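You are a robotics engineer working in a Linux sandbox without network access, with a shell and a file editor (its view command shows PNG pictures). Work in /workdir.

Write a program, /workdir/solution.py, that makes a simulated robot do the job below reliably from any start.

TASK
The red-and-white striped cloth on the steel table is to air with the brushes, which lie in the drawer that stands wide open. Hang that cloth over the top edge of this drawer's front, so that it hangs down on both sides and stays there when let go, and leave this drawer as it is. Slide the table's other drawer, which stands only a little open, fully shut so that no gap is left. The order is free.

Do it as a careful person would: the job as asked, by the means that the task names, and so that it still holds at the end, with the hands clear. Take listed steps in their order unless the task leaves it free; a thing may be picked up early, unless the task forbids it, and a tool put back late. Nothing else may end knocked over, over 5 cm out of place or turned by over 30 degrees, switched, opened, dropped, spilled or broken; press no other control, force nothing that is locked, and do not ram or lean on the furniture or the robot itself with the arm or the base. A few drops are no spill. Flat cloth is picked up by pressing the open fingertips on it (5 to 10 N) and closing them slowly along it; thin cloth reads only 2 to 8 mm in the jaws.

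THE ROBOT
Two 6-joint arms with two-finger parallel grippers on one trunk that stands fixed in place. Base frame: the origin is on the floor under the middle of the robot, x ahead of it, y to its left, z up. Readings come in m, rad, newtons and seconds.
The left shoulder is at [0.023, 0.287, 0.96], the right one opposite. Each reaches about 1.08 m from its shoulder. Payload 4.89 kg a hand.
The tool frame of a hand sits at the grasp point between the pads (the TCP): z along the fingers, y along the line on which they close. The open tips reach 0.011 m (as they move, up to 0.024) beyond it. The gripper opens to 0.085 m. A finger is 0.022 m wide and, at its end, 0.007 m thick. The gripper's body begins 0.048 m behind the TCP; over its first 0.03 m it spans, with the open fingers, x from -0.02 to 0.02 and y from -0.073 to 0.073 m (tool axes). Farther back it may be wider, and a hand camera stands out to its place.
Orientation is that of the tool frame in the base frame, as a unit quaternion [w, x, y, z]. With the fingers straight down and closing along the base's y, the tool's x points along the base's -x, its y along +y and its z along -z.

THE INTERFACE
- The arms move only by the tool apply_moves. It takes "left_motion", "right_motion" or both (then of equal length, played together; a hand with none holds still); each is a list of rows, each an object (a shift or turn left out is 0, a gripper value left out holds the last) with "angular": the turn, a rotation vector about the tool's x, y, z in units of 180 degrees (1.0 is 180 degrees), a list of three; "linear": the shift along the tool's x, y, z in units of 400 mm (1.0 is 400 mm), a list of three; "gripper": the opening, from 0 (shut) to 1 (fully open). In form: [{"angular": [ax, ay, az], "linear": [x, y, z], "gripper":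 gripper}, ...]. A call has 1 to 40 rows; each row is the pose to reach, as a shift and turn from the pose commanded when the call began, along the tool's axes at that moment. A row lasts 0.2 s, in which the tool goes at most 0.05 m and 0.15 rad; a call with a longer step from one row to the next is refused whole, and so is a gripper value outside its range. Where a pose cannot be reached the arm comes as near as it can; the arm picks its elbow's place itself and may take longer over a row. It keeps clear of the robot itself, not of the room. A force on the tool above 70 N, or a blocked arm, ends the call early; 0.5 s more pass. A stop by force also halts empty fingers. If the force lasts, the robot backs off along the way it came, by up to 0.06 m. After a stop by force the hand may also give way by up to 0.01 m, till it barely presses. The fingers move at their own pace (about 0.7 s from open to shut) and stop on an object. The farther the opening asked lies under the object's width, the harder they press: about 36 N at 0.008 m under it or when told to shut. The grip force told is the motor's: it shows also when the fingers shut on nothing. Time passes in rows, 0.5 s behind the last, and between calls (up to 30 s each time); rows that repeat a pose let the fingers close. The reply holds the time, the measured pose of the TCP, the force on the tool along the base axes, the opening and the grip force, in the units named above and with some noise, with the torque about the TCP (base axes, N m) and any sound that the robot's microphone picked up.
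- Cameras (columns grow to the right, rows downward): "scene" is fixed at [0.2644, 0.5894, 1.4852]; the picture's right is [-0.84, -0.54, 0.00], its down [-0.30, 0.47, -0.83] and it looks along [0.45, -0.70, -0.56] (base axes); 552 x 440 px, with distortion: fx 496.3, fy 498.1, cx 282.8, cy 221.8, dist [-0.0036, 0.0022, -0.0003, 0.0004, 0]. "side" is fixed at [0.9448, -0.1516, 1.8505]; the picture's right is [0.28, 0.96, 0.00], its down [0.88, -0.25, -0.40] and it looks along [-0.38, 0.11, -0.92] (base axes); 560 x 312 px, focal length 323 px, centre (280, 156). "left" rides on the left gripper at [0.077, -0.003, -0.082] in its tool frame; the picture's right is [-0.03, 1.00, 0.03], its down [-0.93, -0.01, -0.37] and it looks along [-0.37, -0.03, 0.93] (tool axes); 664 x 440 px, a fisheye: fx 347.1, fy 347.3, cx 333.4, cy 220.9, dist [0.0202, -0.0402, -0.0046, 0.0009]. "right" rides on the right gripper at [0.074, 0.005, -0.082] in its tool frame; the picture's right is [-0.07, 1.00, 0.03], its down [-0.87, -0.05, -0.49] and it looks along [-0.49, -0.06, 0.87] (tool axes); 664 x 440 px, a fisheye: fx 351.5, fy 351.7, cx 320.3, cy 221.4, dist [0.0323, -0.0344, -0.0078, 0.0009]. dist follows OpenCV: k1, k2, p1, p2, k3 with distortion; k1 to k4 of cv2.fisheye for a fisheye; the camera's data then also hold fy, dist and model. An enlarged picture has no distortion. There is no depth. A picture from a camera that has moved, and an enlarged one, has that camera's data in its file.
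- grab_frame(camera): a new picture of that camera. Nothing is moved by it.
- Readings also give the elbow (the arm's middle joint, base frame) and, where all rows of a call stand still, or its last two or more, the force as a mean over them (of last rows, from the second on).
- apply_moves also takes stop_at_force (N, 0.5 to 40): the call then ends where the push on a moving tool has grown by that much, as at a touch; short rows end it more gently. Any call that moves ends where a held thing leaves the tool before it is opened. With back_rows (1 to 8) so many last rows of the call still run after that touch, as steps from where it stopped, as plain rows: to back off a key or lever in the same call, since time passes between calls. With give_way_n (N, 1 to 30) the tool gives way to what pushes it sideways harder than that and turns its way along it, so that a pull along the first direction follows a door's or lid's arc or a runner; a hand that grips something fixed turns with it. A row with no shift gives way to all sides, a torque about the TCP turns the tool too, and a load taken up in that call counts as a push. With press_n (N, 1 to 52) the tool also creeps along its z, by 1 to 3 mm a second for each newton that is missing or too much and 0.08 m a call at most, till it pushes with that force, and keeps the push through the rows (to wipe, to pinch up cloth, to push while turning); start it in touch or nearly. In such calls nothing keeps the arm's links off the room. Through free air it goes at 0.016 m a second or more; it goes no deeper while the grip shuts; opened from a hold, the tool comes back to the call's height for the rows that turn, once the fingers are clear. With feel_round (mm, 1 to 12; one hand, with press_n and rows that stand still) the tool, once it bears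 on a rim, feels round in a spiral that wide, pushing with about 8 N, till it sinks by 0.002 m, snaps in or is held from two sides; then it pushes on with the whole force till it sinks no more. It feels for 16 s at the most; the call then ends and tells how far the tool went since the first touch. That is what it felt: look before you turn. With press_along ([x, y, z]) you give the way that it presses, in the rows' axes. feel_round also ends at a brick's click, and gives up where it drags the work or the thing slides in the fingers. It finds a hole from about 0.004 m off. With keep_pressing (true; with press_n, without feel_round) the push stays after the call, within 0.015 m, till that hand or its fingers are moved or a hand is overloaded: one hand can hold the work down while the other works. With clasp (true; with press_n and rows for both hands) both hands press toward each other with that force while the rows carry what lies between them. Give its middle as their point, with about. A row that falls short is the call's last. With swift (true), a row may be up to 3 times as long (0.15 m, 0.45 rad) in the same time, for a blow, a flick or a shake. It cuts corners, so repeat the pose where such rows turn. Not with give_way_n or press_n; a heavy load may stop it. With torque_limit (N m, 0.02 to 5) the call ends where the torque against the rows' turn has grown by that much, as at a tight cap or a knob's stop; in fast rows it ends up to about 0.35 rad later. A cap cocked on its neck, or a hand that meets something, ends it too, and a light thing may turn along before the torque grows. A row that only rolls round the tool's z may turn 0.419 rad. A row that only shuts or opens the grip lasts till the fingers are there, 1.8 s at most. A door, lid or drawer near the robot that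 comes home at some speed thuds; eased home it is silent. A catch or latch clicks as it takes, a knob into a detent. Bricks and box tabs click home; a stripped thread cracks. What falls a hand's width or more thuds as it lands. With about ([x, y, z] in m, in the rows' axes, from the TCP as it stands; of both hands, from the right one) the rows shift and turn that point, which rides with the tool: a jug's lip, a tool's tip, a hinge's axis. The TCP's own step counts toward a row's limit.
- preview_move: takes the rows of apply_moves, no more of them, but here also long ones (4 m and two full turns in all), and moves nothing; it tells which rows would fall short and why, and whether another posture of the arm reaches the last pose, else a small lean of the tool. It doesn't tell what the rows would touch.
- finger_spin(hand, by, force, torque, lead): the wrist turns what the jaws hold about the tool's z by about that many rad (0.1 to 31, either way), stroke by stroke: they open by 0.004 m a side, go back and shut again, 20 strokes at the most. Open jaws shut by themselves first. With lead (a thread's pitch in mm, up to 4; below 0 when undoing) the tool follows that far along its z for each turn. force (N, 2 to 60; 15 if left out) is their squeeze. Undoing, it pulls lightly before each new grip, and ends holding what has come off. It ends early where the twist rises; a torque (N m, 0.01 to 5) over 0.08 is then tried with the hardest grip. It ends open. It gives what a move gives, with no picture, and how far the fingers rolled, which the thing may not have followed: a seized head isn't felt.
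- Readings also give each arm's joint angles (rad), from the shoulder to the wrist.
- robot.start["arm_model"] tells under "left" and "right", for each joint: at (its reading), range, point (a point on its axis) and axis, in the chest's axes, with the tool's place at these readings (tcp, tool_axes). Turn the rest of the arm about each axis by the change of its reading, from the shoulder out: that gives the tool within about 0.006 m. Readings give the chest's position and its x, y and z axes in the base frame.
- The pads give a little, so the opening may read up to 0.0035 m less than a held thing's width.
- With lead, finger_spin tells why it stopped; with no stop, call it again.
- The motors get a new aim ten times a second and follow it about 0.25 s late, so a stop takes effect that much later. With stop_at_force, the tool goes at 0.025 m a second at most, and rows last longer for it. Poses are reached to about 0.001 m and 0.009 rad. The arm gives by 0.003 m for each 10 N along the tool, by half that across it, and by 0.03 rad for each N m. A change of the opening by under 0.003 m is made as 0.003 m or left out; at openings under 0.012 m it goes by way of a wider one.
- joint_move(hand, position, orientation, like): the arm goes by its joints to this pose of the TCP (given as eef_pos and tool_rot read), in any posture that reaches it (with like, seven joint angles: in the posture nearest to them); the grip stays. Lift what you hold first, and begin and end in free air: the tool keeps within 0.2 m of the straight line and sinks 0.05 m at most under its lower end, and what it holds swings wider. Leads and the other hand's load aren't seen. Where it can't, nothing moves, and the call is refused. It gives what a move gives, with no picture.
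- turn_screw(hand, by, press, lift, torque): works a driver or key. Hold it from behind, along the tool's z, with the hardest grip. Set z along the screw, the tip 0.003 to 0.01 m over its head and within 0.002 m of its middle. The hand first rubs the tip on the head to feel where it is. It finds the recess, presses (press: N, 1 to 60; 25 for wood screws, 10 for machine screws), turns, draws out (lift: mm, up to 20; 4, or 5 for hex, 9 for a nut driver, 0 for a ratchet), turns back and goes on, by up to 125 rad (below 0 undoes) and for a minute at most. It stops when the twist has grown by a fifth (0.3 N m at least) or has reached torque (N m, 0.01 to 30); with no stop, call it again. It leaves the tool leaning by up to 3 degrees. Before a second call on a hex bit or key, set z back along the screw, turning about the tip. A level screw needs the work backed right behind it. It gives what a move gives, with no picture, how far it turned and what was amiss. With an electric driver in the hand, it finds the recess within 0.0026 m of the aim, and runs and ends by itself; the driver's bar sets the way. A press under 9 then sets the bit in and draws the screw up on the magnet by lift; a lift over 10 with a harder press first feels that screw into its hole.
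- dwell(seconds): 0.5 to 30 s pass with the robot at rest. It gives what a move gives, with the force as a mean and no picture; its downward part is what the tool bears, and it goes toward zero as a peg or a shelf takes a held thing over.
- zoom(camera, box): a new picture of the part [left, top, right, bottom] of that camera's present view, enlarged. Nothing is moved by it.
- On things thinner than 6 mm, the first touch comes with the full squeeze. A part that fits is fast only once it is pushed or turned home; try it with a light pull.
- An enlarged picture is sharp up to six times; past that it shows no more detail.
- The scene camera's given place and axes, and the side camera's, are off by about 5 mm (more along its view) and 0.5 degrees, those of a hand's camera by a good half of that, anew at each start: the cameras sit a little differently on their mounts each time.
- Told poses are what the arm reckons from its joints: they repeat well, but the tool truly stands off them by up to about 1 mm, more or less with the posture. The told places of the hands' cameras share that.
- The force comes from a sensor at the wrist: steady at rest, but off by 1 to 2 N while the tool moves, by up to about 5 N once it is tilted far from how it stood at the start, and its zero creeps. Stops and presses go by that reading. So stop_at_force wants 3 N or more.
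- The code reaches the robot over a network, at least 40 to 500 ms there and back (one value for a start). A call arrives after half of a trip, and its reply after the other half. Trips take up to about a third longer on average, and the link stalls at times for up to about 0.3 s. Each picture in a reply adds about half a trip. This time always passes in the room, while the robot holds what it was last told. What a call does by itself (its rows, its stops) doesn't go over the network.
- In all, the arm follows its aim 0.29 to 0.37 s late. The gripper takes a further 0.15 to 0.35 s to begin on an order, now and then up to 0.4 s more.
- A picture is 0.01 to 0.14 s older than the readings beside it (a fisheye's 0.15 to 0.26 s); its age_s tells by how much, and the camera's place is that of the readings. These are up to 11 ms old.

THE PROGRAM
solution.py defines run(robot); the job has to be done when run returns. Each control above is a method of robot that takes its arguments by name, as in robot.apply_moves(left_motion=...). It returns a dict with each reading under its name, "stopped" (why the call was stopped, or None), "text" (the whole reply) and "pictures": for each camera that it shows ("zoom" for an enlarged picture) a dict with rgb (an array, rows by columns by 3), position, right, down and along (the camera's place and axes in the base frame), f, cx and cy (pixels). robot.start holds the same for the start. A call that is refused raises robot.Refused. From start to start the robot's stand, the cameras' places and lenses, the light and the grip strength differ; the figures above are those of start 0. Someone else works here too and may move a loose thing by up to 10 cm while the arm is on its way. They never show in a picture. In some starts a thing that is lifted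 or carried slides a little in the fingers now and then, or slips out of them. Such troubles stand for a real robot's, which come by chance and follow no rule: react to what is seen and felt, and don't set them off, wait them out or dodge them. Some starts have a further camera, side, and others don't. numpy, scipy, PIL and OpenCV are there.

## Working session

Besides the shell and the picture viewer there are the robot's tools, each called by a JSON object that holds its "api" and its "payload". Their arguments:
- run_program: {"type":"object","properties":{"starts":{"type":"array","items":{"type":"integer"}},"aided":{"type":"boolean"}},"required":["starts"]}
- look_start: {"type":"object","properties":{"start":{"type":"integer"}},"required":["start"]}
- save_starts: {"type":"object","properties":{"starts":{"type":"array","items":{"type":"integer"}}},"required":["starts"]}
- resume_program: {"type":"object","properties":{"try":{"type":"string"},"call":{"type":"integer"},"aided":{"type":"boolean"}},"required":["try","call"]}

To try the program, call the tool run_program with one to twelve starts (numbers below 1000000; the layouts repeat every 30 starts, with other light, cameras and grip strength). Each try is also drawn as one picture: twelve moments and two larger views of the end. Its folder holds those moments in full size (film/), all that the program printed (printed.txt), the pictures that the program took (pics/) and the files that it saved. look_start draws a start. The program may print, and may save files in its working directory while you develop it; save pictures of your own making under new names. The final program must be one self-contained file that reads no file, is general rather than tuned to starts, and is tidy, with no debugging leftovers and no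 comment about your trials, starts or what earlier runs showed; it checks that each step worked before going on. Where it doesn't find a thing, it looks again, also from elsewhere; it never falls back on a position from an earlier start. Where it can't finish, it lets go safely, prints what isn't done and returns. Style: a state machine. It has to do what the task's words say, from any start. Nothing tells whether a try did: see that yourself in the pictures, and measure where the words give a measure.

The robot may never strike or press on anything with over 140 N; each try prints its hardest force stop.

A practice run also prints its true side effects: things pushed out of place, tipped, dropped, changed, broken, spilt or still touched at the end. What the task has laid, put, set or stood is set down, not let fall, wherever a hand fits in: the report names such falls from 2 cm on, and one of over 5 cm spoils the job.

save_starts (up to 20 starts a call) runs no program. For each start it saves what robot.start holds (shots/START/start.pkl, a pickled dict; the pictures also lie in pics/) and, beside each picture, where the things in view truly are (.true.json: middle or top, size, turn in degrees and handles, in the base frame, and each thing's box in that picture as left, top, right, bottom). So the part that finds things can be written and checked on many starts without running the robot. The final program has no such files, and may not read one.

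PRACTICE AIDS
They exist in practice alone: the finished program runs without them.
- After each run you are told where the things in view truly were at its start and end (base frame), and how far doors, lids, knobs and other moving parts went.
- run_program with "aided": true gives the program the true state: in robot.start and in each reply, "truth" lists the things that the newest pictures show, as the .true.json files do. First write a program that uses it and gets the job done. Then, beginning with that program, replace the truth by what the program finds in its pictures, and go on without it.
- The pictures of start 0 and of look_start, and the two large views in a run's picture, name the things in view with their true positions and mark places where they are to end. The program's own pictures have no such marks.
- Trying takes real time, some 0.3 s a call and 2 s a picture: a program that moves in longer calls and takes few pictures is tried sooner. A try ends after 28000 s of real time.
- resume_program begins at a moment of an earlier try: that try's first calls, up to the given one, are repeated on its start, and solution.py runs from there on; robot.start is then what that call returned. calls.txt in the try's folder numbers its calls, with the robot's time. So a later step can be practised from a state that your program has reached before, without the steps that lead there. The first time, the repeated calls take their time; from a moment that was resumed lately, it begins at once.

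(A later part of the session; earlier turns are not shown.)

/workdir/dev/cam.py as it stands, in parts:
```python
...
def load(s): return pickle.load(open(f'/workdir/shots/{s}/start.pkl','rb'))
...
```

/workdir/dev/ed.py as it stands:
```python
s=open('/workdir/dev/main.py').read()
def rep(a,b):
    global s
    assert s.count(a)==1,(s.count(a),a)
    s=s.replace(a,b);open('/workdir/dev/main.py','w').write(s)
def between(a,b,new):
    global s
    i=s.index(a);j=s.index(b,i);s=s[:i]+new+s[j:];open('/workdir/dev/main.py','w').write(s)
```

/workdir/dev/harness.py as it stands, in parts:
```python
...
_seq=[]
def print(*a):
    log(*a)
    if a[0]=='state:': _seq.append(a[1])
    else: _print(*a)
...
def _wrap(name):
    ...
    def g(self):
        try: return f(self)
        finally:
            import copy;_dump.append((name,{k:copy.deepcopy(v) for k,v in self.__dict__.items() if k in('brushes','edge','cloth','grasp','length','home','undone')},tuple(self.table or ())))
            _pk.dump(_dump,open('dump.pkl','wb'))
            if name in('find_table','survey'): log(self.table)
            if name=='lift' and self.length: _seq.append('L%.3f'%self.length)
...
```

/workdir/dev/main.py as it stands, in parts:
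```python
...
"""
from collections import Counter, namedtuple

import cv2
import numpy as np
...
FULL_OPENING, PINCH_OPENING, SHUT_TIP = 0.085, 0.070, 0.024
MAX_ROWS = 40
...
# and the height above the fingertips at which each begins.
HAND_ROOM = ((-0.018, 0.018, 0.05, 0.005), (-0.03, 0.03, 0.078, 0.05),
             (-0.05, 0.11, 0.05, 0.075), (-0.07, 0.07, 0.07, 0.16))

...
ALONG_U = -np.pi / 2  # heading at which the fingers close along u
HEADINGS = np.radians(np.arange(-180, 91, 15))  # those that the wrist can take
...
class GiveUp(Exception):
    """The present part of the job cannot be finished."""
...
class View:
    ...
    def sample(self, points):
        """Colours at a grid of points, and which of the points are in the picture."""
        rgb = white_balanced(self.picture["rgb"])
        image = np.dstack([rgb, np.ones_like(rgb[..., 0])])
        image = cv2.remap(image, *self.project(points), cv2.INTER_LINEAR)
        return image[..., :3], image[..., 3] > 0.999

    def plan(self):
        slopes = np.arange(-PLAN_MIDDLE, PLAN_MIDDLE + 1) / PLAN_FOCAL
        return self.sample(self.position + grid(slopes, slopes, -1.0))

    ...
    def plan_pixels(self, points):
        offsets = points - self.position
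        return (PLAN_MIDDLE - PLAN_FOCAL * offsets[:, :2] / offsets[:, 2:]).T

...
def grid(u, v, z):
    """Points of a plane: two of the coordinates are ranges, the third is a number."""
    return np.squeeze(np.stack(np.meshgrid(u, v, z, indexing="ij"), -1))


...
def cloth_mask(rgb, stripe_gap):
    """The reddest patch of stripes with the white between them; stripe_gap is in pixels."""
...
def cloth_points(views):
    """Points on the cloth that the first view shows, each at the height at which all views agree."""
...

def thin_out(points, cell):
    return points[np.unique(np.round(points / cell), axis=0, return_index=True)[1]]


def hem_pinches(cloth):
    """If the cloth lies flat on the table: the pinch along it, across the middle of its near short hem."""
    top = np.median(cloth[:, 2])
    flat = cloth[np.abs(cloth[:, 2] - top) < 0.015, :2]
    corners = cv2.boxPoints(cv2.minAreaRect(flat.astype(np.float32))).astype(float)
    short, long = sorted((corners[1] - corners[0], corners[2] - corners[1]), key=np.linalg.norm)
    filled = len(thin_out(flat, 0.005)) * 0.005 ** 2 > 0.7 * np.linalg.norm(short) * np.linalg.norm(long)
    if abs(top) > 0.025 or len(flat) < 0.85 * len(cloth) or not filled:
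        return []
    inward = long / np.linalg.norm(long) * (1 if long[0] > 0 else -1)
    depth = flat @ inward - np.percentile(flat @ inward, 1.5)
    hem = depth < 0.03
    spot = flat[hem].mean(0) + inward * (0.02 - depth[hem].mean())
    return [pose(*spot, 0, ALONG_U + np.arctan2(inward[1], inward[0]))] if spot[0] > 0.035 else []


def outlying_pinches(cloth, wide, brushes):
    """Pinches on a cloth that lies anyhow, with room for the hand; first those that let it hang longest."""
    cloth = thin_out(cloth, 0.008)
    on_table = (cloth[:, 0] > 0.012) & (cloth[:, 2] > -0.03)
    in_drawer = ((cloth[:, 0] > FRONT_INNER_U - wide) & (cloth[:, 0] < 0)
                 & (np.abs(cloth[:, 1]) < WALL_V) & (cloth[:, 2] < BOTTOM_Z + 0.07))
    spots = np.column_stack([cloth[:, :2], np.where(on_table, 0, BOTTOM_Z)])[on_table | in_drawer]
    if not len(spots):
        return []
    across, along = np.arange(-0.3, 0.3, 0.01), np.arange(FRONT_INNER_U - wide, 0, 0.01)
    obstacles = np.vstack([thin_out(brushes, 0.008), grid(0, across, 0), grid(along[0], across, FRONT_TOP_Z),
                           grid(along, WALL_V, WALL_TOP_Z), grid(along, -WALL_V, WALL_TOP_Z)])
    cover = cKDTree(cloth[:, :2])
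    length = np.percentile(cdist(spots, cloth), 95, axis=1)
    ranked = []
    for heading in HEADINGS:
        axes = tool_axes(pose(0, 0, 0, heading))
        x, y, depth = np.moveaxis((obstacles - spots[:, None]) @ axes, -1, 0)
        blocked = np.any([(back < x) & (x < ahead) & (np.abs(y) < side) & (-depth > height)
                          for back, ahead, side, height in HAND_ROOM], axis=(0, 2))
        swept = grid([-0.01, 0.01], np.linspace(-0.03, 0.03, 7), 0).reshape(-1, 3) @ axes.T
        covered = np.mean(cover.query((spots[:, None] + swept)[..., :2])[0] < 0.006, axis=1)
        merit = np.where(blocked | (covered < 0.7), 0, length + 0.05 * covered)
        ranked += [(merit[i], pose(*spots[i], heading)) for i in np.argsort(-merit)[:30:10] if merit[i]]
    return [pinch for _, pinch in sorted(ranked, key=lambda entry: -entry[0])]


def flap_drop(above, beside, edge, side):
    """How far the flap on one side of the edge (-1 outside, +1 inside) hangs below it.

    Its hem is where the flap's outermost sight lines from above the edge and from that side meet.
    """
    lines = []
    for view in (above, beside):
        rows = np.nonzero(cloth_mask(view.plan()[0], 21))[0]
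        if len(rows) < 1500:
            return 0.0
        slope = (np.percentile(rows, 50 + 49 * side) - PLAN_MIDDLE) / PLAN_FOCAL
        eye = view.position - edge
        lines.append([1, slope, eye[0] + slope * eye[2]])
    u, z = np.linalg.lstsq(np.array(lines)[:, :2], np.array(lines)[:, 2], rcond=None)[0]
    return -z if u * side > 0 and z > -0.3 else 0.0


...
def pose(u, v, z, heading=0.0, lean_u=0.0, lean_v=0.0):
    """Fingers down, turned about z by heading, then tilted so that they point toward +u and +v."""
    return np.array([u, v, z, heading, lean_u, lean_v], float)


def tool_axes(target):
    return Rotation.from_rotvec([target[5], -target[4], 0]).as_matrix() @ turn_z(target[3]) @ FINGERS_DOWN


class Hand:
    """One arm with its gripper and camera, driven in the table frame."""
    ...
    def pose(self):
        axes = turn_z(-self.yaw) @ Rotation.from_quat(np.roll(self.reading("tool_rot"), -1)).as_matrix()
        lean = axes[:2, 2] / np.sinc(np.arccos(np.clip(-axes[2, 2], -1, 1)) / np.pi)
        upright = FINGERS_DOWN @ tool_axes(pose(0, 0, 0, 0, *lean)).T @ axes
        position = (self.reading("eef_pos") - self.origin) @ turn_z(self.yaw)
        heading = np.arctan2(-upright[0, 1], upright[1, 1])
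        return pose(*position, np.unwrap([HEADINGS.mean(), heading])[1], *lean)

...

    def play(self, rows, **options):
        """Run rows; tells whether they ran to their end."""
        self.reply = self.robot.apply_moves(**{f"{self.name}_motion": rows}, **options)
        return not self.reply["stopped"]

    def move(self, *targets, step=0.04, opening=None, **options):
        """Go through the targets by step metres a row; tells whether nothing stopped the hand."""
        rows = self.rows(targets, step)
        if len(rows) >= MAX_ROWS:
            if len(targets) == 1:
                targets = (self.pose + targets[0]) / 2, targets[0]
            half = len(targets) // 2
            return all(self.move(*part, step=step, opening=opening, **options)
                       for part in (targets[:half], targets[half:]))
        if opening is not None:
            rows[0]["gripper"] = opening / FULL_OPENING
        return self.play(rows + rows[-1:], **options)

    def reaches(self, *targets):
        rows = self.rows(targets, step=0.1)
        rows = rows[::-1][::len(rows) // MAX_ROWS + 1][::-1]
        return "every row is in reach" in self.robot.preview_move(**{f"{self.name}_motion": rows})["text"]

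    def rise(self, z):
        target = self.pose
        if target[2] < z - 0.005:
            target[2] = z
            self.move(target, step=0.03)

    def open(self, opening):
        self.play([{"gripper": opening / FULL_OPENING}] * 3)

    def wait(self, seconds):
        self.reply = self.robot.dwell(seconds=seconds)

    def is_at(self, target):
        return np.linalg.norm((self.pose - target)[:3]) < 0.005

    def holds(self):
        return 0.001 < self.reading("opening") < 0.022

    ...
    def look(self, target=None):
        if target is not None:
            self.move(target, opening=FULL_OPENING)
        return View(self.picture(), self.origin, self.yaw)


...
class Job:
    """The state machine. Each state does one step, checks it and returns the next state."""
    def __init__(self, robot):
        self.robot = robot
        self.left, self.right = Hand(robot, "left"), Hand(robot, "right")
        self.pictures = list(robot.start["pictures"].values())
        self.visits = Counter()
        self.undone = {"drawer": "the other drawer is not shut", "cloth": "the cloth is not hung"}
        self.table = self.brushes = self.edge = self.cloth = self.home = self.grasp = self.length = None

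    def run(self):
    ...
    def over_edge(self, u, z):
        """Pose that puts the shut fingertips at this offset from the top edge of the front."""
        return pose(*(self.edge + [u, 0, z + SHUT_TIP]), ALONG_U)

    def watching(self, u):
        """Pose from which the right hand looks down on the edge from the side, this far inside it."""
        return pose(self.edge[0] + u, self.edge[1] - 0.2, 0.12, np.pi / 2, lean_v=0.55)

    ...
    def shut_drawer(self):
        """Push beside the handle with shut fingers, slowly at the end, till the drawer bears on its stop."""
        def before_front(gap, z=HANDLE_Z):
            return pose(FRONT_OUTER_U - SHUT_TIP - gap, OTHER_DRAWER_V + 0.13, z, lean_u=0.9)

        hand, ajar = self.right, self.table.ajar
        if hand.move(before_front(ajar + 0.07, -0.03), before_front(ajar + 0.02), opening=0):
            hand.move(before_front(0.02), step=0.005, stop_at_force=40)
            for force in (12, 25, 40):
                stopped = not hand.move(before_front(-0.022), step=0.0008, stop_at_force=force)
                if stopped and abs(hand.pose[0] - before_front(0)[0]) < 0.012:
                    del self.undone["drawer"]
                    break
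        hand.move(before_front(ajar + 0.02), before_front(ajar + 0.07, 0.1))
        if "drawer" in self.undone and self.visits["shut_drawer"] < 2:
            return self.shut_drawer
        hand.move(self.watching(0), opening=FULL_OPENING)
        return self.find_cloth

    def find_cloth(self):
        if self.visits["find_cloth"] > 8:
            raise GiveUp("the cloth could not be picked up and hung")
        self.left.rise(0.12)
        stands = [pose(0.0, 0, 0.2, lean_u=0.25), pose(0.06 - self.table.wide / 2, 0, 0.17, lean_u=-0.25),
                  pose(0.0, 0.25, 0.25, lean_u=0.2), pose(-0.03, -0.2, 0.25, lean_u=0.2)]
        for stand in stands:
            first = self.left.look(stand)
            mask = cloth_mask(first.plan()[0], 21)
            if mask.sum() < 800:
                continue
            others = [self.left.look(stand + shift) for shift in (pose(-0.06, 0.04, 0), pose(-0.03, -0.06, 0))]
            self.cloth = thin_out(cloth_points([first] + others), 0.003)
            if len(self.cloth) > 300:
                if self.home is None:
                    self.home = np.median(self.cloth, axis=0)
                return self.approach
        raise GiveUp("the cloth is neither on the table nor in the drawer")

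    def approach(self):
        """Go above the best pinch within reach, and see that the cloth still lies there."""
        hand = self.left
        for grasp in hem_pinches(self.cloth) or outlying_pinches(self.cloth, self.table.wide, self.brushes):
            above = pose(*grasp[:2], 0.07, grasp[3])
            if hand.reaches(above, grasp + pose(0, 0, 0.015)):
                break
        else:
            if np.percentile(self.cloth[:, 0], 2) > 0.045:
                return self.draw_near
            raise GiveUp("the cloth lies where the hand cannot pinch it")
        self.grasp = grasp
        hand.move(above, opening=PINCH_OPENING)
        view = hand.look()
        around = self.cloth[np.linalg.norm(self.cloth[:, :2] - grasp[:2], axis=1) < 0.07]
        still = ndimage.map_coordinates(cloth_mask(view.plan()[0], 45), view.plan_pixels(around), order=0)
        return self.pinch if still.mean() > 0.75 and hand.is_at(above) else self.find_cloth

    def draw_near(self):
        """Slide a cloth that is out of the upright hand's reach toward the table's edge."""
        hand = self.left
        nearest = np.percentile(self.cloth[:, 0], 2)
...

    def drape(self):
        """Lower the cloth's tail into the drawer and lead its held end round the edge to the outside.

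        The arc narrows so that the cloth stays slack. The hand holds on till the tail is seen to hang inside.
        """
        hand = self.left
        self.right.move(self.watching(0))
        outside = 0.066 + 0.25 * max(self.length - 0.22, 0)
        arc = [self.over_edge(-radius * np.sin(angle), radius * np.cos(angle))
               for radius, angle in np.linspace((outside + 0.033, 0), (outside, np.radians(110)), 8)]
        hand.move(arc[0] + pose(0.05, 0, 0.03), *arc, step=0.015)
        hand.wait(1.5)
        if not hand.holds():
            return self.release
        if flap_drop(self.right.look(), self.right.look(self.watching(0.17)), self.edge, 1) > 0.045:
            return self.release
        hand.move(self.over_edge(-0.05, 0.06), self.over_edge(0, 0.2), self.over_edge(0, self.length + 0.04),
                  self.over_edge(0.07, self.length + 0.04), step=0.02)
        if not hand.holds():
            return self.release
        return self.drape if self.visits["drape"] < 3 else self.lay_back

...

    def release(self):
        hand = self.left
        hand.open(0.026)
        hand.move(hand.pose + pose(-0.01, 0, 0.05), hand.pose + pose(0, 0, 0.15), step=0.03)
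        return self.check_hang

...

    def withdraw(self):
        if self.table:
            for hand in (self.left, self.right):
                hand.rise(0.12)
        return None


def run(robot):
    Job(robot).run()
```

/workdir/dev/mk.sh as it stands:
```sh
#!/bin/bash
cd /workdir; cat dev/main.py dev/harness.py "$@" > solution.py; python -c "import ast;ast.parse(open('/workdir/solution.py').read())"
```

View /workdir/pics/m.png

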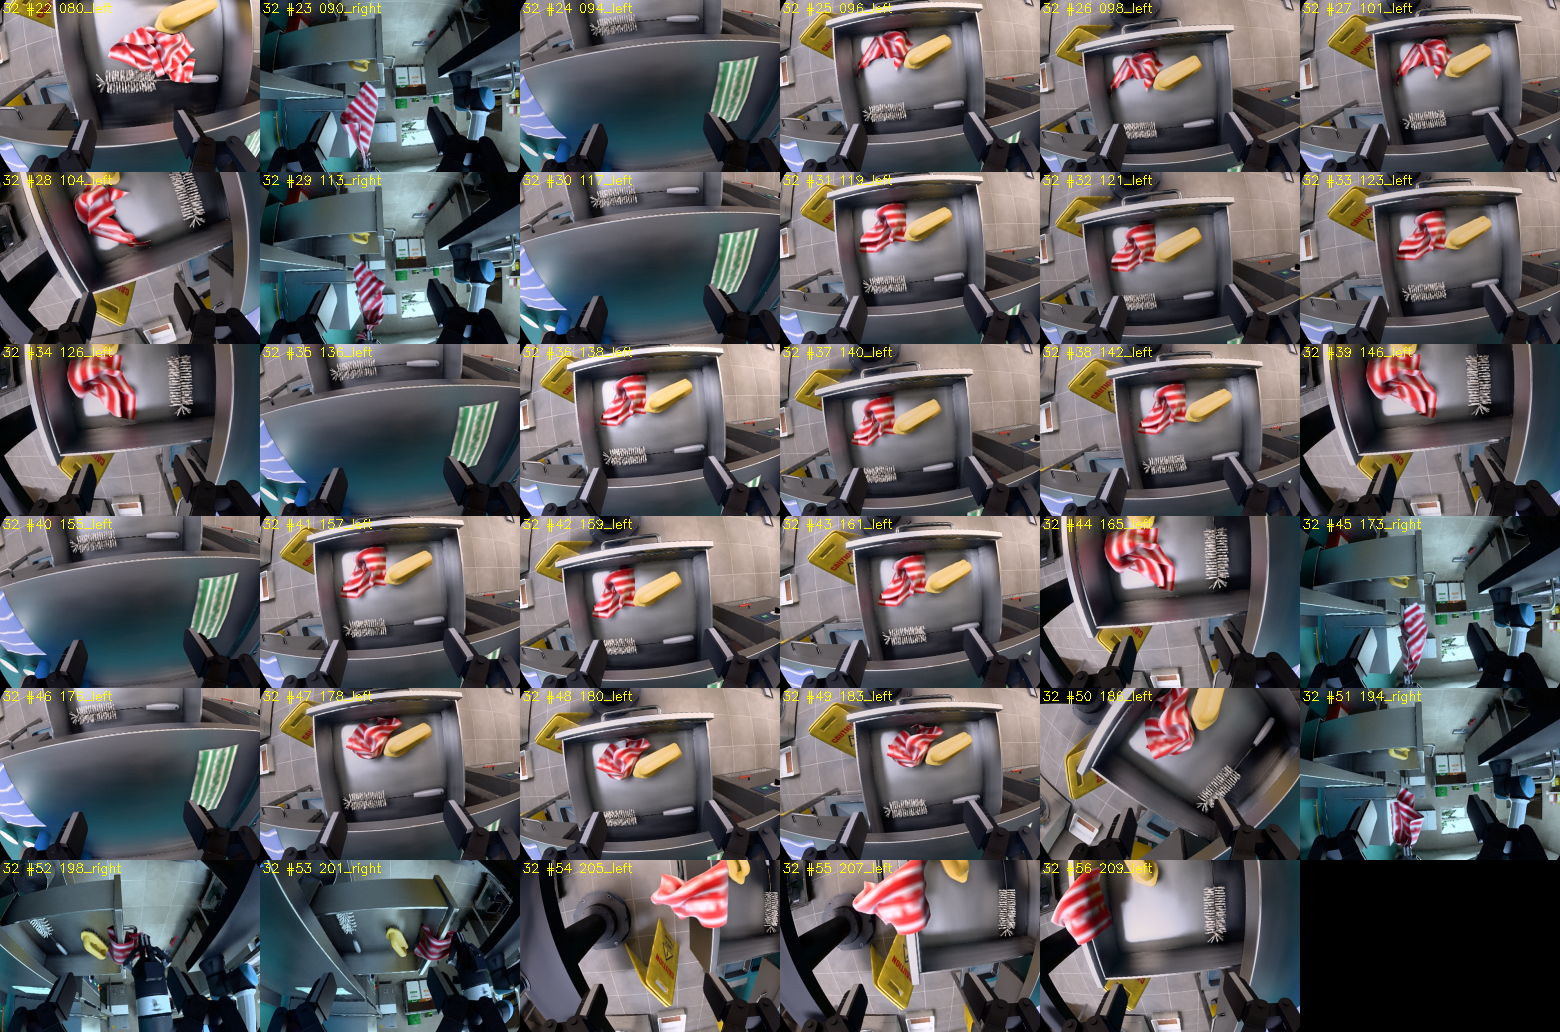

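```bash
cd /workdir/dev; grep -B3 thud ../runs/016_start58/log.txt | cut -c1-150; python - <<'EOF'
from ed import *
rep('''HAND_ROOM = ((-0.018, 0.018, 0.05, 0.005), (-0.03, 0.03, 0.078, 0.05),
             (-0.05, 0.11, 0.05, 0.075), (-0.07, 0.07, 0.07, 0.16))''','''HAND_ROOM = ((-0.03, 0.03, 0.065, 0.005), (-0.03, 0.03, 0.078, 0.05),
             (-0.05, 0.11, 0.05, 0.075), (-0.068, 0.068, 0.068, 0.09))''')
between('    cover = cKDTree','def flap_drop','''    cover = cKDTree(cloth[:, :2])
    merit = np.zeros((len(spots), len(HEADINGS)))
    for i, heading in enumerate(HEADINGS):
        axes = tool_axes(pose(0, 0, 0, heading))
        x, y, depth = np.moveaxis((obstacles - spots[:, None]) @ axes, -1, 0)
        blocked = np.any([(back < x) & (x < ahead) & (np.abs(y) < side) & (-depth > height)
                          for back, ahead, side, height in HAND_ROOM], axis=(0, 2))
        swept = grid([-0.01, 0.01], np.linspace(-0.03, 0.03, 7), 0).reshape(-1, 3) @ axes.T
        on_cloth = np.mean(cover.query((spots[:, None] + swept)[..., :2])[0] < 0.006, axis=1)
        overhangs = (spots[:, 2] == 0) & (spots[:, 0] < 0.012 + swept[:, 0].max())
        merit[:, i] = np.where(blocked | overhangs | (on_cloth < 0.7), -1, 0.05 * on_cloth)
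    length = np.percentile(cdist(spots, cloth), 95, axis=1)
    clearance = np.minimum(cdist(spots, obstacles).min(1), 0.1)
    worth = merit.max(1) + length + clearance
    best = np.argsort(-worth)[:np.sum(worth > 0)]
    pinches = np.column_stack([spots, HEADINGS[merit.argmax(1)]])[best]
    return [pose(*pinch) for pinch in thin_out(pinches, 0.025)]


''')
between('def thin_out','def hem_pinches','''def thin_out(points, cell):
    """The first point of each cell, in their order."""
    return points[np.sort(np.unique(np.round(points[:, :3] / cell), axis=0, return_index=True)[1])]


''')
between('    def play(self','    def reaches','''    def play(self, rows, **options):
        self.reply = self.robot.apply_moves(**{f"{self.name}_motion": rows}, **options)

    def move(self, *targets, step=0.04, opening=None, **options):
        """Go through the targets by step metres a row; tells whether the hand arrived."""
        rows = self.rows(targets, step)
        if len(rows) >= MAX_ROWS:
            if len(targets) == 1:
                targets = (self.pose + targets[0]) / 2, targets[0]
            half = len(targets) // 2
            return all(self.move(*part, step=step, opening=opening, **options)
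                       for part in (targets[:half], targets[half:]))
        if opening is not None:
            rows[0]["gripper"] = opening / FULL_OPENING
        self.play(rows + rows[-1:], **options)
        return not self.reply["stopped"] and np.linalg.norm((self.pose - targets[-1])[:3]) < 0.015

    def touch(self, target, step, force):
        """Go toward the target till something pushes back; tells whether it did."""
        self.move(target, step=step, stop_at_force=force)
        return bool(self.reply["stopped"])

''')
between('    def is_at','    def holds','')
between('        hand, ajar = self.right','        hand.move(before_front(ajar + 0.02), before','''        hand, ajar = self.right, self.table.ajar
        if hand.move(before_front(ajar + 0.07, -0.03), before_front(ajar + 0.02), opening=0):
            hand.touch(before_front(0.02), 0.005, 40)
            for force in (12, 25, 40):
                if hand.touch(before_front(-0.025), 0.0008, force) and hand.pose[0] > before_front(0.012)[0]:
                    del self.undone["drawer"]
                    break
''')
between('    def find_cloth','    def drape','''    def find_cloth(self):
        """Look at the table and into the drawer; a part of the cloth has to do only if no view shows it whole."""
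        if self.visits["find_cloth"] > 8:
            raise GiveUp("the cloth could not be picked up and hung")
        hand = self.left
        hand.rise(0.06)
        stands = [pose(0, 0, 0.2, lean_u=0.25), pose(0.06 - self.table.wide / 2, 0, 0.17, lean_u=-0.25),
                  pose(-0.03, 0.25, 0.25, lean_u=0.2), pose(-0.06, -0.15, 0.25, lean_u=0.2, lean_v=-0.3)]
        for whole_only, stand in product((True, False), stands):
            first = hand.look(stand)
            rgb, seen = first.plan()
            mask = cloth_mask(rgb, 21)
            if mask.sum() < 1000 or whole_only and not seen[ndimage.maximum_filter(mask, 9)].all():
                continue
            others = [hand.look(stand + shift) for shift in (pose(-0.06, 0.04, 0), pose(-0.03, -0.06, 0))]
            self.cloth = thin_out(cloth_points([first] + others), 0.003)
            if len(self.cloth) > 300:
                if self.home is None:
                    self.home = np.median(self.cloth, axis=0)
                return self.approach
        raise GiveUp("the cloth is neither on the table nor in the drawer")

    def approach(self):
        """Go above the best pinch within reach, and see that the cloth still lies there."""
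        hand = self.left
        for self.grasp in hem_pinches(self.cloth) or outlying_pinches(self.cloth, self.table.wide, self.keep_off):
            if hand.reaches(self.over_grasp(), self.grasp + pose(0, 0, 0.015)):
                break
        else:
            if np.percentile(self.cloth[:, 0], 2) > 0.04:
                return self.draw_near
            raise GiveUp("the cloth lies where the hand cannot pinch it")
        if not hand.move(self.over_grasp(), opening=PINCH_OPENING):
            return self.find_cloth
        view = hand.look()
        around = self.cloth[np.linalg.norm(self.cloth[:, :2] - self.grasp[:2], axis=1) < 0.07]
        there = ndimage.map_coordinates(cloth_mask(view.plan()[0], 45), view.plan_pixels(around), order=0)
        return self.pinch if there.mean() > 0.65 else self.find_cloth

    def draw_near(self):
        """Slide a cloth that is out of the upright hand's reach toward the table's edge."""
        hand = self.left
        nearest = np.percentile(self.cloth[:, 0], 2)
        u, v, _ = self.cloth[self.cloth[:, 0] < nearest + 0.05].mean(0)
        if (hand.move(pose(u, v, 0.06, lean_u=0.55), opening=PINCH_OPENING)
                and hand.touch(pose(u, v, -0.005, lean_u=0.55), 0.003, 4)):
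            hand.move(hand.pose - pose(nearest - 0.025, 0, 0), step=0.006, press_n=5,
                      press_along=(-tool_axes(hand.pose)[2]).tolist())
        return self.find_cloth

    def pinch(self):
        """Press the open fingertips on the cloth where it lies on its support, and close them slowly."""
        hand = self.left
        if (not hand.touch(self.grasp + pose(0, 0, 0.038), 0.005, 6)
                and hand.touch(self.grasp - pose(0, 0, 0.005), 0.003, 4)):
            closing = [{"gripper": float(x)} for x in np.linspace(PINCH_OPENING / FULL_OPENING, 0, 15)]
            hand.play([{}] * 3 + closing + [{}] * 3, press_n=7)
            if hand.holds():
                return self.lift
            hand.open(PINCH_OPENING)
        self.keep_off = np.vstack([self.keep_off, self.grasp[:3] + [0, 0, 0.01]])
        return self.find_cloth

    def lift(self):
        """Carry the cloth over the drawer, and measure from the side how far it hangs down."""
        hand = self.left
        self.right.move(self.watching(0) + pose(0, -0.14, -0.04, lean_v=0.6))
        clear = pose(min(self.grasp[0], -0.06), self.grasp[1], 0.21, self.grasp[3])
        arrived = hand.move(self.over_grasp(), clear, self.over_edge(0.07, 0.28), step=0.02)
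        if not hand.holds():
            return self.find_cloth
        if not arrived:
            raise GiveUp("the cloth could not be carried to the drawer")
        drops = np.arange(0, 0.36, 0.002)
        below = hand.pose[:3] + grid(np.arange(-0.14, 0.14, 0.002), 0, -SHUT_TIP - drops)
        self.length = drops[cloth_mask(self.right.look().sample(below)[0], 15).any(0)].max(initial=0.1)
        self.visits["drape"] = 0
        return self.drape if self.length > 0.17 else self.lay_back

''')
between('        hand.move(arc[0]','    def release','''        if hand.move(arc[0] + pose(0.05, 0, 0.03), *arc, step=0.015):
            hand.wait(1.5)
            if flap_drop(self.right.look(), self.right.look(self.watching(0.17)), self.edge, 1) > 0.04:
                return self.release
        if hand.holds():
            hand.move(arc[2], self.over_edge(0, 0.2), self.over_edge(0.07, self.length + 0.06), step=0.02)
        if not hand.holds():
            return self.release
        return self.drape if self.visits["drape"] < 3 else self.lay_back

    def lay_back(self):
        """Lay the cloth back on the table with its free end nearest, for a better hold."""
        hand = self.left
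        way = [pose(u, self.home[1], z, ALONG_U, lean_u=0.6) for u, z in
               ((-0.05, self.length + 0.07), (0.08, self.length + 0.05), (0.08, self.length - 0.01), (0.18, 0.05))]
        if not hand.move(*way, step=0.02) and hand.holds():
            raise GiveUp("the cloth could not be laid back")
        hand.open(0.04)
        hand.move(hand.pose + pose(-0.05, 0, 0.08))
        return self.find_cloth

''')
rep('''hand.pose + pose(0, 0, 0.15), step=0.03)''','''self.over_edge(-0.08, 0.14), step=0.03)''')
between('    def withdraw','def run(robot)','''    def withdraw(self):
        """Take the hands clear; a cloth that is still held is set down in the drawer first."""
        if self.edge is not None:
            if self.left.holds():
                if self.left.move(self.over_edge(0.09, 0.2), step=0.02):
                    self.left.touch(self.over_edge(0.09, -0.08), 0.005, 5)
                self.left.open(0.04)
            self.left.rise(0.06)
            self.right.rise(0.06)
        return None


''')
rep('''    def watching(self''','''    def over_grasp(self):
        return pose(*self.grasp[:2], 0.06, self.grasp[3])

    def watching(self''')
rep("import Counter, namedtuple\n","import Counter, namedtuple\nfrom itertools import product\n")
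import ed
open('main.py','w').write(ed.s.replace('self.brushes','self.keep_off'))
EOF
sed -i "s/'brushes'/'keep_off'/" harness.py; ./mk.sh
```

```text
state: shut_drawer
  t=21.0 right 11 [-0.124, -0.37, -0.113, -0.0, 0.902, 0.001] F [1.5, 3.2, 3.1] op 0.0  
  t=26.3 right 21 [-0.028, -0.37, -0.112, -0.002, 0.894, -0.002] F [-12.3, 3.8, 3.0] op 0.0  
  t=33.4 right 30 [-0.005, -0.37, -0.112, 0.0, 0.893, -0.003] F [-12.9, 3.7, 2.9] op 0.0 thud 
```

{"api": "run_program", "payload": {"starts": [52,22,28,48,49,50,51,53,54,55]}}

```text
start 52: the program ran to its end; ended at 99 s after 43 calls; force stops 0; side effects: none; picture: runs/017_start52/film.png
truly, at the start (base frame, m): towel drawer middle [0.851, -0.372, 0.76], slid to 0.1 (shut 0.0, open 0.336); glass cloth middle [0.997, 0.12, 0.908], its own corners [[0.877, 0.207, 0.907], [0.877, 0.201, 0.909], [1.132, 0.153, 0.909], [1.134, 0.155, 0.907]], 56% lying open; brush drawer middle [0.692, 0.145, 0.76], slid to 0.3054 (shut 0.0, open 0.336); scrubbing brush middle [0.665, 0.211, 0.76], turned -95.0 degrees; tea towel middle [0.96, -0.404, 0.907], its own corners [[0.803, -0.233, 0.907], [0.792, -0.538, 0.907], [1.099, -0.561, 0.907], [1.11, -0.256, 0.907]], 100% lying open
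truly, at the end (base frame, m): towel drawer middle [0.95, -0.381, 0.76], slid to 0.0 (shut 0.0, open 0.336); glass cloth middle [0.539, 0.08, 0.807], its own corners [[0.489, 0.131, 0.764], [0.474, 0.119, 0.753], [0.567, 0.162, 0.752], [0.565, 0.118, 0.727]], 24% lying open; brush drawer middle [0.692, 0.145, 0.76], slid to 0.3054 (shut 0.0, open 0.336); scrubbing brush middle [0.665, 0.211, 0.76], turned -95.0 degrees; bottle brush middle [0.819, 0.133, 0.75], turned -95.0 degrees; tea towel middle [0.96, -0.404, 0.907], its own corners [[0.803, -0.233, 0.907], [0.792, -0.538, 0.907], [1.099, -0.561, 0.907], [1.11, -0.256, 0.907]], 100% lying open
truly, parts that move: towel drawer slides from 0 (shut) to 336 (open) mm: 100 at the start, -0 to 100 on the way, 0 at the end; brush drawer slides from 0 (shut) to 336 (open) mm: 305.4 at the start, 305.4 to 305.4 on the way, 305.4 at the end
done
.. FAP op5.7 lift L0.220 drape i80 release check_hang o95 i86 withdraw

start 22: the program ran to its end; ended at 95 s after 43 calls; force stops 0; side effects: none; picture: runs/017_start22/film.png
truly, at the start (base frame, m): towel drawer middle [0.967, -0.097, 0.758], slid to 0.1 (shut 0.0, open 0.336); glass cloth middle [0.723, 0.354, 0.907], its own corners [[0.576, 0.331, 0.906], [0.58, 0.326, 0.908], [0.795, 0.473, 0.908], [0.795, 0.476, 0.906]], 56% lying open; bottle brush middle [0.574, 0.219, 0.748], turned -54.0 degrees; brush drawer middle [0.47, 0.14, 0.758], slid to 0.33 (shut 0.0, open 0.336); glass cloth middle [0.583, 0.537, 0.907], its own corners [[0.441, 0.494, 0.906], [0.446, 0.49, 0.908], [0.638, 0.665, 0.908], [0.637, 0.668, 0.906]], 56% lying open; scrubbing brush middle [0.417, 0.162, 0.758], turned -55.0 degrees
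truly, at the end (base frame, m): towel drawer middle [1.044, -0.033, 0.758], slid to 0.0 (shut 0.0, open 0.336); glass cloth middle [0.413, -0.023, 0.806], its own corners [[0.327, -0.009, 0.763], [0.33, -0.012, 0.75], [0.399, 0.044, 0.745], [0.42, 0.01, 0.729]], 22% lying open; brush drawer middle [0.47, 0.14, 0.758], slid to 0.33 (shut 0.0, open 0.336); scrubbing brush middle [0.417, 0.162, 0.758], turned -55.0 degrees; bottle brush middle [0.574, 0.219, 0.748], turned -54.0 degrees; tea towel middle [1.066, -0.043, 0.906], its own corners [[0.835, -0.033, 0.906], [1.043, -0.257, 0.906], [1.276, -0.056, 0.906], [1.068, 0.168, 0.906]], 100% lying open
truly, parts that move: towel drawer slides from 0 (shut) to 336 (open) mm: 100 at the start, -0 to 100 on the way, 0 at the end; brush drawer slides from 0 (shut) to 336 (open) mm: 330 at the start, 330 to 330 on the way, 330 at the end
done
.. FAP op5.9 lift L0.212 drape i57 release check_hang o88 i92 withdraw

start 28: the program ran to its end; ended at 98 s after 42 calls; force stops 0; side effects: none; picture: runs/017_start28/film.png
truly, at the start (base frame, m): towel drawer middle [1.03, -0.086, 0.75], slid to 0.1 (shut 0.0, open 0.336); glass cloth middle [0.765, 0.353, 0.898], its own corners [[0.62, 0.323, 0.897], [0.624, 0.318, 0.899], [0.832, 0.475, 0.899], [0.831, 0.478, 0.897]], 56% lying open; glass cloth middle [0.617, 0.529, 0.898], its own corners [[0.477, 0.479, 0.897], [0.482, 0.475, 0.899], [0.666, 0.659, 0.899], [0.665, 0.662, 0.897]], 56% lying open; scrubbing brush middle [0.471, 0.166, 0.75], turned -48.0 degrees; brush drawer middle [0.537, 0.141, 0.75], slid to 0.3105 (shut 0.0, open 0.336); bottle brush middle [0.631, 0.227, 0.74], turned -48.0 degrees
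truly, at the end (base frame, m): towel drawer middle [1.104, -0.019, 0.75], slid to 0.0 (shut 0.0, open 0.336); glass cloth middle [0.486, -0.022, 0.792], its own corners [[0.402, -0.011, 0.751], [0.398, -0.016, 0.758], [0.468, 0.034, 0.719], [0.464, 0.035, 0.719]], 19% lying open; brush drawer middle [0.537, 0.141, 0.75], slid to 0.3105 (shut 0.0, open 0.336); scrubbing brush middle [0.471, 0.166, 0.75], turned -48.0 degrees; bottle brush middle [0.631, 0.227, 0.74], turned -48.0 degrees; tea towel middle [1.127, -0.027, 0.897], its own corners [[0.895, -0.028, 0.897], [1.113, -0.242, 0.897], [1.337, -0.03, 0.897], [1.119, 0.183, 0.897]], 100% lying open
truly, parts that move: towel drawer slides from 0 (shut) to 336 (open) mm: 100 at the start, -0 to 100 on the way, 0 at the end; brush drawer slides from 0 (shut) to 336 (open) mm: 310.5 at the start, 310.5 to 310.5 on the way, 310.5 at the end
done
.. FAP op6.8 lift L0.218 drape i96 release check_hang o82 i117 withdraw

start 48: the program ran to its end; ended at 96 s after 43 calls; force stops 0; side effects: none; picture: runs/017_start48/film.png
truly, at the start (base frame, m): towel drawer middle [0.831, -0.278, 0.745], slid to 0.1 (shut 0.0, open 0.336); glass cloth middle [0.898, 0.23, 0.893], its own corners [[0.766, 0.298, 0.892], [0.767, 0.291, 0.894], [1.027, 0.284, 0.894], [1.028, 0.287, 0.892]], 56% lying open; glass cloth middle [0.893, 0.46, 0.893], its own corners [[0.752, 0.509, 0.892], [0.754, 0.503, 0.894], [1.012, 0.532, 0.894], [1.013, 0.535, 0.892]], 56% lying open; brush drawer middle [0.596, 0.208, 0.745], slid to 0.3018 (shut 0.0, open 0.336); scrubbing brush middle [0.56, 0.269, 0.745], turned -86.0 degrees; bottle brush middle [0.724, 0.216, 0.735], turned -86.0 degrees; tea towel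 middle [0.943, -0.293, 0.892], its own corners [[0.762, -0.149, 0.892], [0.798, -0.452, 0.892], [1.105, -0.426, 0.892], [1.069, -0.123, 0.892]], 100% lying open
truly, at the end (base frame, m): towel drawer middle [0.93, -0.272, 0.745], slid to -0.0 (shut 0.0, open 0.336); glass cloth middle [0.454, 0.11, 0.787], its own corners [[0.393, 0.171, 0.747], [0.39, 0.169, 0.753], [0.477, 0.166, 0.715], [0.475, 0.169, 0.714]], 18% lying open; brush drawer middle [0.596, 0.208, 0.745], slid to 0.3018 (shut 0.0, open 0.336); scrubbing brush middle [0.56, 0.269, 0.745], turned -86.0 degrees; bottle brush middle [0.724, 0.216, 0.735], turned -86.0 degrees; tea towel middle [0.943, -0.293, 0.892], its own corners [[0.762, -0.149, 0.892], [0.798, -0.452, 0.892], [1.105, -0.426, 0.892], [1.069, -0.123, 0.892]], 100% lying open
truly, parts that move: towel drawer slides from 0 (shut) to 336 (open) mm: 100 at the start, -0 to 100 on the way, -0 at the end; brush drawer slides from 0 (shut) to 336 (open) mm: 301.8 at the start, 301.8 to 301.8 on the way, 301.8 at the end
done
.. FAP op7.6 lift L0.226 drape i106 release check_hang o76 i110 withdraw

start 49: the program ran to its end; ended at 93 s after 42 calls; force stops 0; side effects: none; picture: runs/017_start49/film.png
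truly, at the start (base frame, m): towel drawer middle [0.852, -0.246, 0.761], slid to 0.1 (shut 0.0, open 0.336); glass cloth middle [0.919, 0.262, 0.91], its own corners [[0.786, 0.33, 0.909], [0.787, 0.323, 0.911], [1.047, 0.316, 0.911], [1.049, 0.319, 0.909]], 56% lying open; brush drawer middle [0.589, 0.238, 0.761], slid to 0.33 (shut 0.0, open 0.336); scrubbing brush middle [0.542, 0.291, 0.761], turned -43.0 degrees; bottle brush middle [0.708, 0.247, 0.752], turned -86.0 degrees
truly, at the end (base frame, m): towel drawer middle [0.951, -0.239, 0.761], slid to -0.0 (shut 0.0, open 0.336); glass cloth middle [0.444, 0.139, 0.811], its own corners [[0.397, 0.173, 0.766], [0.375, 0.176, 0.735], [0.466, 0.245, 0.772], [0.471, 0.136, 0.733]], 27% lying open; brush drawer middle [0.589, 0.238, 0.761], slid to 0.33 (shut 0.0, open 0.336); scrubbing brush middle [0.542, 0.291, 0.761], turned -43.0 degrees; bottle brush middle [0.708, 0.247, 0.752], turned -86.0 degrees; tea towel middle [0.964, -0.26, 0.909], its own corners [[0.783, -0.117, 0.909], [0.819, -0.42, 0.909], [1.126, -0.394, 0.909], [1.09, -0.091, 0.909]], 100% lying open
truly, parts that move: towel drawer slides from 0 (shut) to 336 (open) mm: 100 at the start, -0 to 100 on the way, -0 at the end; brush drawer slides from 0 (shut) to 336 (open) mm: 330 at the start, 330 to 330 on the way, 330 at the end
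done
.. FAP op4.3 lift L0.234 drape i77 release check_hang o93 i92 withdraw

start 50: the program ran to its end; ended at 112 s after 54 calls; force stops 0; side effects: none; picture: runs/017_start50/film.png
truly, at the start (base frame, m): towel drawer middle [0.832, -0.453, 0.761], slid to 0.1 (shut 0.0, open 0.336); glass cloth middle [0.986, 0.036, 0.909], its own corners [[0.867, 0.126, 0.909], [0.867, 0.119, 0.91], [1.121, 0.068, 0.91], [1.123, 0.07, 0.909]], 56% lying open; scrubbing brush middle [0.627, 0.123, 0.761], turned -134.0 degrees; brush drawer middle [0.657, 0.069, 0.761], slid to 0.33 (shut 0.0, open 0.336); bottle brush middle [0.784, 0.059, 0.751], turned -106.0 degrees
truly, at the end (base frame, m): towel drawer middle [0.932, -0.463, 0.761], slid to -0.0 (shut 0.0, open 0.336); glass cloth middle [0.5, 0.004, 0.803], its own corners [[0.451, 0.072, 0.764], [0.448, 0.074, 0.771], [0.532, 0.054, 0.73], [0.531, 0.059, 0.73]], 18% lying open; brush drawer middle [0.657, 0.069, 0.761], slid to 0.33 (shut 0.0, open 0.336); scrubbing brush middle [0.627, 0.123, 0.761], turned -134.0 degrees; bottle brush middle [0.784, 0.059, 0.751], turned -106.0 degrees; tea towel middle [0.94, -0.486, 0.908], its own corners [[0.787, -0.313, 0.909], [0.771, -0.618, 0.909], [1.077, -0.646, 0.909], [1.093, -0.341, 0.909]], 100% lying open
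truly, parts that move: towel drawer slides from 0 (shut) to 336 (open) mm: 100 at the start, -0 to 100 on the way, -0 at the end; brush drawer slides from 0 (shut) to 336 (open) mm: 330 at the start, 330 to 330 on the way, 330 at the end
done
.. [thud] find_cloth approach draw_near op71.0 FAP op4.3 lift L0.218 drape i105 release check_hang o88 i107 withdraw

start 51: the program ran to its end; ended at 98 s after 43 calls; force stops 0; side effects: none; picture: runs/017_start51/film.png
truly, at the start (base frame, m): towel drawer middle [0.895, -0.295, 0.762], slid to 0.1 (shut 0.0, open 0.336); glass cloth middle [0.963, 0.214, 0.91], its own corners [[0.83, 0.281, 0.91], [0.831, 0.275, 0.911], [1.091, 0.268, 0.911], [1.093, 0.27, 0.91]], 56% lying open; scrubbing brush middle [0.637, 0.253, 0.762], turned -86.0 degrees; brush drawer middle [0.673, 0.192, 0.762], slid to 0.2895 (shut 0.0, open 0.336)
truly, at the end (base frame, m): towel drawer middle [0.995, -0.288, 0.762], slid to -0.0 (shut 0.0, open 0.336); glass cloth middle [0.532, 0.089, 0.811], its own corners [[0.479, 0.14, 0.783], [0.453, 0.133, 0.761], [0.562, 0.17, 0.751], [0.556, 0.09, 0.728]], 24% lying open; brush drawer middle [0.673, 0.192, 0.762], slid to 0.2895 (shut 0.0, open 0.336); scrubbing brush middle [0.637, 0.253, 0.762], turned -86.0 degrees; bottle brush middle [0.801, 0.2, 0.752], turned -86.0 degrees; tea towel middle [1.007, -0.309, 0.909], its own corners [[0.826, -0.165, 0.91], [0.863, -0.468, 0.91], [1.17, -0.443, 0.91], [1.133, -0.14, 0.91]], 100% lying open; glass cloth middle [0.957, 0.444, 0.91], its own corners [[0.817, 0.492, 0.91], [0.818, 0.486, 0.911], [1.077, 0.515, 0.911], [1.078, 0.518, 0.91]], 56% lying open
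truly, parts that move: towel drawer slides from 0 (shut) to 336 (open) mm: 100 at the start, -0 to 100 on the way, -0 at the end; brush drawer slides from 0 (shut) to 336 (open) mm: 289.5 at the start, 289.5 to 289.5 on the way, 289.5 at the end
done
.. FAP op6.9 lift L0.232 drape i66 release check_hang o73 i81 withdraw

start 53: the program ran to its end; ended at 92 s after 43 calls; force stops 0; side effects: none; picture: runs/017_start53/film.png
truly, at the start (base frame, m): towel drawer middle [0.821, -0.329, 0.753], slid to 0.1 (shut 0.0, open 0.336); glass cloth middle [0.912, 0.175, 0.902], its own corners [[0.783, 0.249, 0.901], [0.783, 0.243, 0.903], [1.043, 0.223, 0.903], [1.044, 0.226, 0.901]], 56% lying open; tea towel middle [0.933, -0.349, 0.901], its own corners [[0.758, -0.197, 0.901], [0.781, -0.501, 0.901], [1.088, -0.49, 0.901], [1.066, -0.186, 0.901]], 100% lying open; brush drawer middle [0.612, 0.167, 0.753], slid to 0.2988 (shut 0.0, open 0.336); scrubbing brush middle [0.579, 0.23, 0.753], turned -89.0 degrees
truly, at the end (base frame, m): towel drawer middle [0.921, -0.327, 0.753], slid to 0.0 (shut 0.0, open 0.336); glass cloth middle [0.469, 0.083, 0.802], its own corners [[0.413, 0.13, 0.778], [0.408, 0.119, 0.732], [0.487, 0.192, 0.76], [0.492, 0.075, 0.712]], 26% lying open; brush drawer middle [0.612, 0.167, 0.753], slid to 0.2988 (shut 0.0, open 0.336); scrubbing brush middle [0.579, 0.23, 0.753], turned -89.0 degrees; bottle brush middle [0.74, 0.169, 0.743], turned -89.0 degrees; tea towel middle [0.933, -0.349, 0.901], its own corners [[0.758, -0.197, 0.901], [0.781, -0.501, 0.901], [1.088, -0.49, 0.901], [1.066, -0.186, 0.901]], 100% lying open; glass cloth middle [0.917, 0.406, 0.902], its own corners [[0.779, 0.46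, 0.901], [0.78, 0.454, 0.903], [1.04, 0.471, 0.903], [1.041, 0.474, 0.901]], 56% lying open
truly, parts that move: towel drawer slides from 0 (shut) to 336 (open) mm: 100 at the start, -0 to 100 on the way, 0 at the end; brush drawer slides from 0 (shut) to 336 (open) mm: 298.8 at the start, 298.8 to 298.8 on the way, 298.8 at the end
done
.. FAP op3.5 lift L0.234 drape i85 release check_hang o54 i101 withdraw

start 54: the program ran to its end; ended at 92 s after 43 calls; force stops 0; side effects: none; picture: runs/017_start54/film.png
truly, at the start (base frame, m): towel drawer middle [0.848, -0.359, 0.761], slid to 0.1 (shut 0.0, open 0.336); glass cloth middle [0.99, 0.134, 0.909], its own corners [[0.87, 0.22, 0.908], [0.87, 0.214, 0.91], [1.125, 0.168, 0.91], [1.127, 0.17, 0.908]], 56% lying open; brush drawer middle [0.661, 0.158, 0.761], slid to 0.33 (shut 0.0, open 0.336); scrubbing brush middle [0.643, 0.224, 0.761], turned -143.0 degrees
truly, at the end (base frame, m): towel drawer middle [0.948, -0.367, 0.761], slid to -0.0 (shut 0.0, open 0.336); glass cloth middle [0.501, 0.093, 0.804], its own corners [[0.461, 0.162, 0.74], [0.455, 0.161, 0.744], [0.54, 0.148, 0.758], [0.537, 0.148, 0.753]], 19% lying open; brush drawer middle [0.661, 0.158, 0.761], slid to 0.33 (shut 0.0, open 0.336); scrubbing brush middle [0.643, 0.224, 0.761], turned -143.0 degrees; bottle brush middle [0.792, 0.151, 0.751], turned -96.0 degrees; tea towel middle [0.957, -0.39, 0.908], its own corners [[0.8, -0.221, 0.908], [0.791, -0.526, 0.908], [1.098, -0.546, 0.908], [1.107, -0.241, 0.908]], 100% lying open
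truly, parts that move: towel drawer slides from 0 (shut) to 336 (open) mm: 100 at the start, -0 to 100 on the way, -0 at the end; brush drawer slides from 0 (shut) to 336 (open) mm: 330 at the start, 330 to 330 on the way, 330 at the end
done
.. FAP op9.1 lift L0.224 drape i92 release check_hang o100 i93 withdraw

start 55: the program ran to its end; ended at 103 s after 43 calls; force stops 0; side effects: none; picture: runs/017_start55/film.png
truly, at the start (base frame, m): towel drawer middle [0.912, -0.297, 0.75], slid to 0.1 (shut 0.0, open 0.336); glass cloth middle [0.971, 0.212, 0.899], its own corners [[0.838, 0.278, 0.898], [0.839, 0.272, 0.9], [1.099, 0.268, 0.9], [1.1, 0.271, 0.898]], 56% lying open; brush drawer middle [0.662, 0.184, 0.75], slid to 0.3094 (shut 0.0, open 0.336); scrubbing brush middle [0.625, 0.245, 0.75], turned -85.0 degrees
truly, at the end (base frame, m): towel drawer middle [1.011, -0.289, 0.75], slid to 0.0 (shut 0.0, open 0.336); glass cloth middle [0.522, 0.083, 0.793], its own corners [[0.457, 0.142, 0.754], [0.456, 0.14, 0.759], [0.544, 0.139, 0.721], [0.542, 0.142, 0.72]], 20% lying open; brush drawer middle [0.662, 0.184, 0.75], slid to 0.3094 (shut 0.0, open 0.336); scrubbing brush middle [0.625, 0.245, 0.75], turned -85.0 degrees; bottle brush middle [0.79, 0.195, 0.741], turned -85.0 degrees; tea towel middle [1.024, -0.309, 0.898], its own corners [[0.841, -0.169, 0.898], [0.882, -0.471, 0.898], [1.189, -0.441, 0.898], [1.147, -0.138, 0.898]], 100% lying open
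truly, parts that move: towel drawer slides from 0 (shut) to 336 (open) mm: 100 at the start, -0 to 100 on the way, 0 at the end; brush drawer slides from 0 (shut) to 336 (open) mm: 309.4 at the start, 309.4 to 309.4 on the way, 309.4 at the end
done
.. FAP op6.4 lift L0.222 drape i96 release check_hang o83 i119 withdraw
```

```bash
cd /workdir; cat > dev/ends.py <<'EOF'
import sys,cv2,numpy as np,glob
ims=[]
for r in sys.argv[1:]:
    a=cv2.imread(r+'/film.png')[600:,70:572];a=cv2.resize(a[130:,100:],(268,180),interpolation=cv2.INTER_AREA)
    fs=sorted(glob.glob(r+'/pics/*.png'));b=cv2.resize(cv2.imread(fs[-1])[:360,:330],(165,180),interpolation=cv2.INTER_AREA)
    im=np.hstack([a,b]);cv2.putText(im,r.split('start')[-1],(2,14),0,0.5,(0,255,255),2);ims.append(im)
ims+=[0*ims[0]]*(-len(ims)%3)
cv2.imwrite('/workdir/pics/m.png',np.vstack([np.hstack(ims[i:i+3]) for i in range(0,len(ims),3)]))
EOF
python dev/ends.py runs/017_*
cat > dev/x2.py <<'EOF'
import pickle
K={tuple(pickle.load(open(f'/workdir/shots/{s}/start.pkl','rb'))['left_eef_pos']):s for s in range(30)}
print(f'KEY={K!r}')
print('''
MODES={1:('lift',0.22),3:('lift',0.4),4:('lift',0.6),5:('lift',0.95),6:('drape',0.4),7:('drape',0.62),9:('lay',0),10:('push',0),11:('lift',0.33),12:('drape',0.52),13:('lift',0.5),14:('lay',0)}
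_play2=Hand.play
_st={'armed':True}
def _p2(self,rows,**o):
    s=min(KEY.items(),key=lambda kv:np.linalg.norm(np.array(kv[0])-self.robot.start["left_eef_pos"]))[1]
    m,f=_st['mode']=MODES[s]
    cur=[x for x in _seq if x.replace('_','').isalpha()][-1]
    if _st['armed'] and self.name=='left' and cur==m:
        _st['armed']=False;k=int(len(rows)*f);_seq.append('<drop %s %.2f>'%(m,f))
        return _play2(self,rows[:k]+[dict(rows[k],gripper=0.4)]*5+[dict(rows[k],gripper=0)]*4,**o)
    return _play2(self,rows,**o)
Hand.play=_p2
_lift=Job.lift
def lift(self):
    n=_lift(self)
    if _st['armed'] and _st['mode'][0]=='lay': _st['armed']=False;return self.lay_back
    return n
Job.lift=lift
_ap=Job.approach
def approach(self):
    if _st['armed'] and _st['mode'][0]=='push':
        _st['armed']=False;h=self.left;_seq.append('<push>')
        h.move(pose(0.16,0,0.06,lean_u=0.6),opening=0.085);h.touch(pose(0.16,0,-0.005,lean_u=0.6),0.003,4)
        h.move(h.pose+pose(0.06,-0.08,0,0.3),step=0.006,press_n=5,press_along=(-tool_axes(h.pose)[2]).tolist());h.move(pose(0,0,0.2))
    return _ap(self)
Job.approach=approach
''')
EOF
python dev/x2.py > dev/x2g.py; dev/mk.sh dev/x2g.py
```

```text
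(no output)
```

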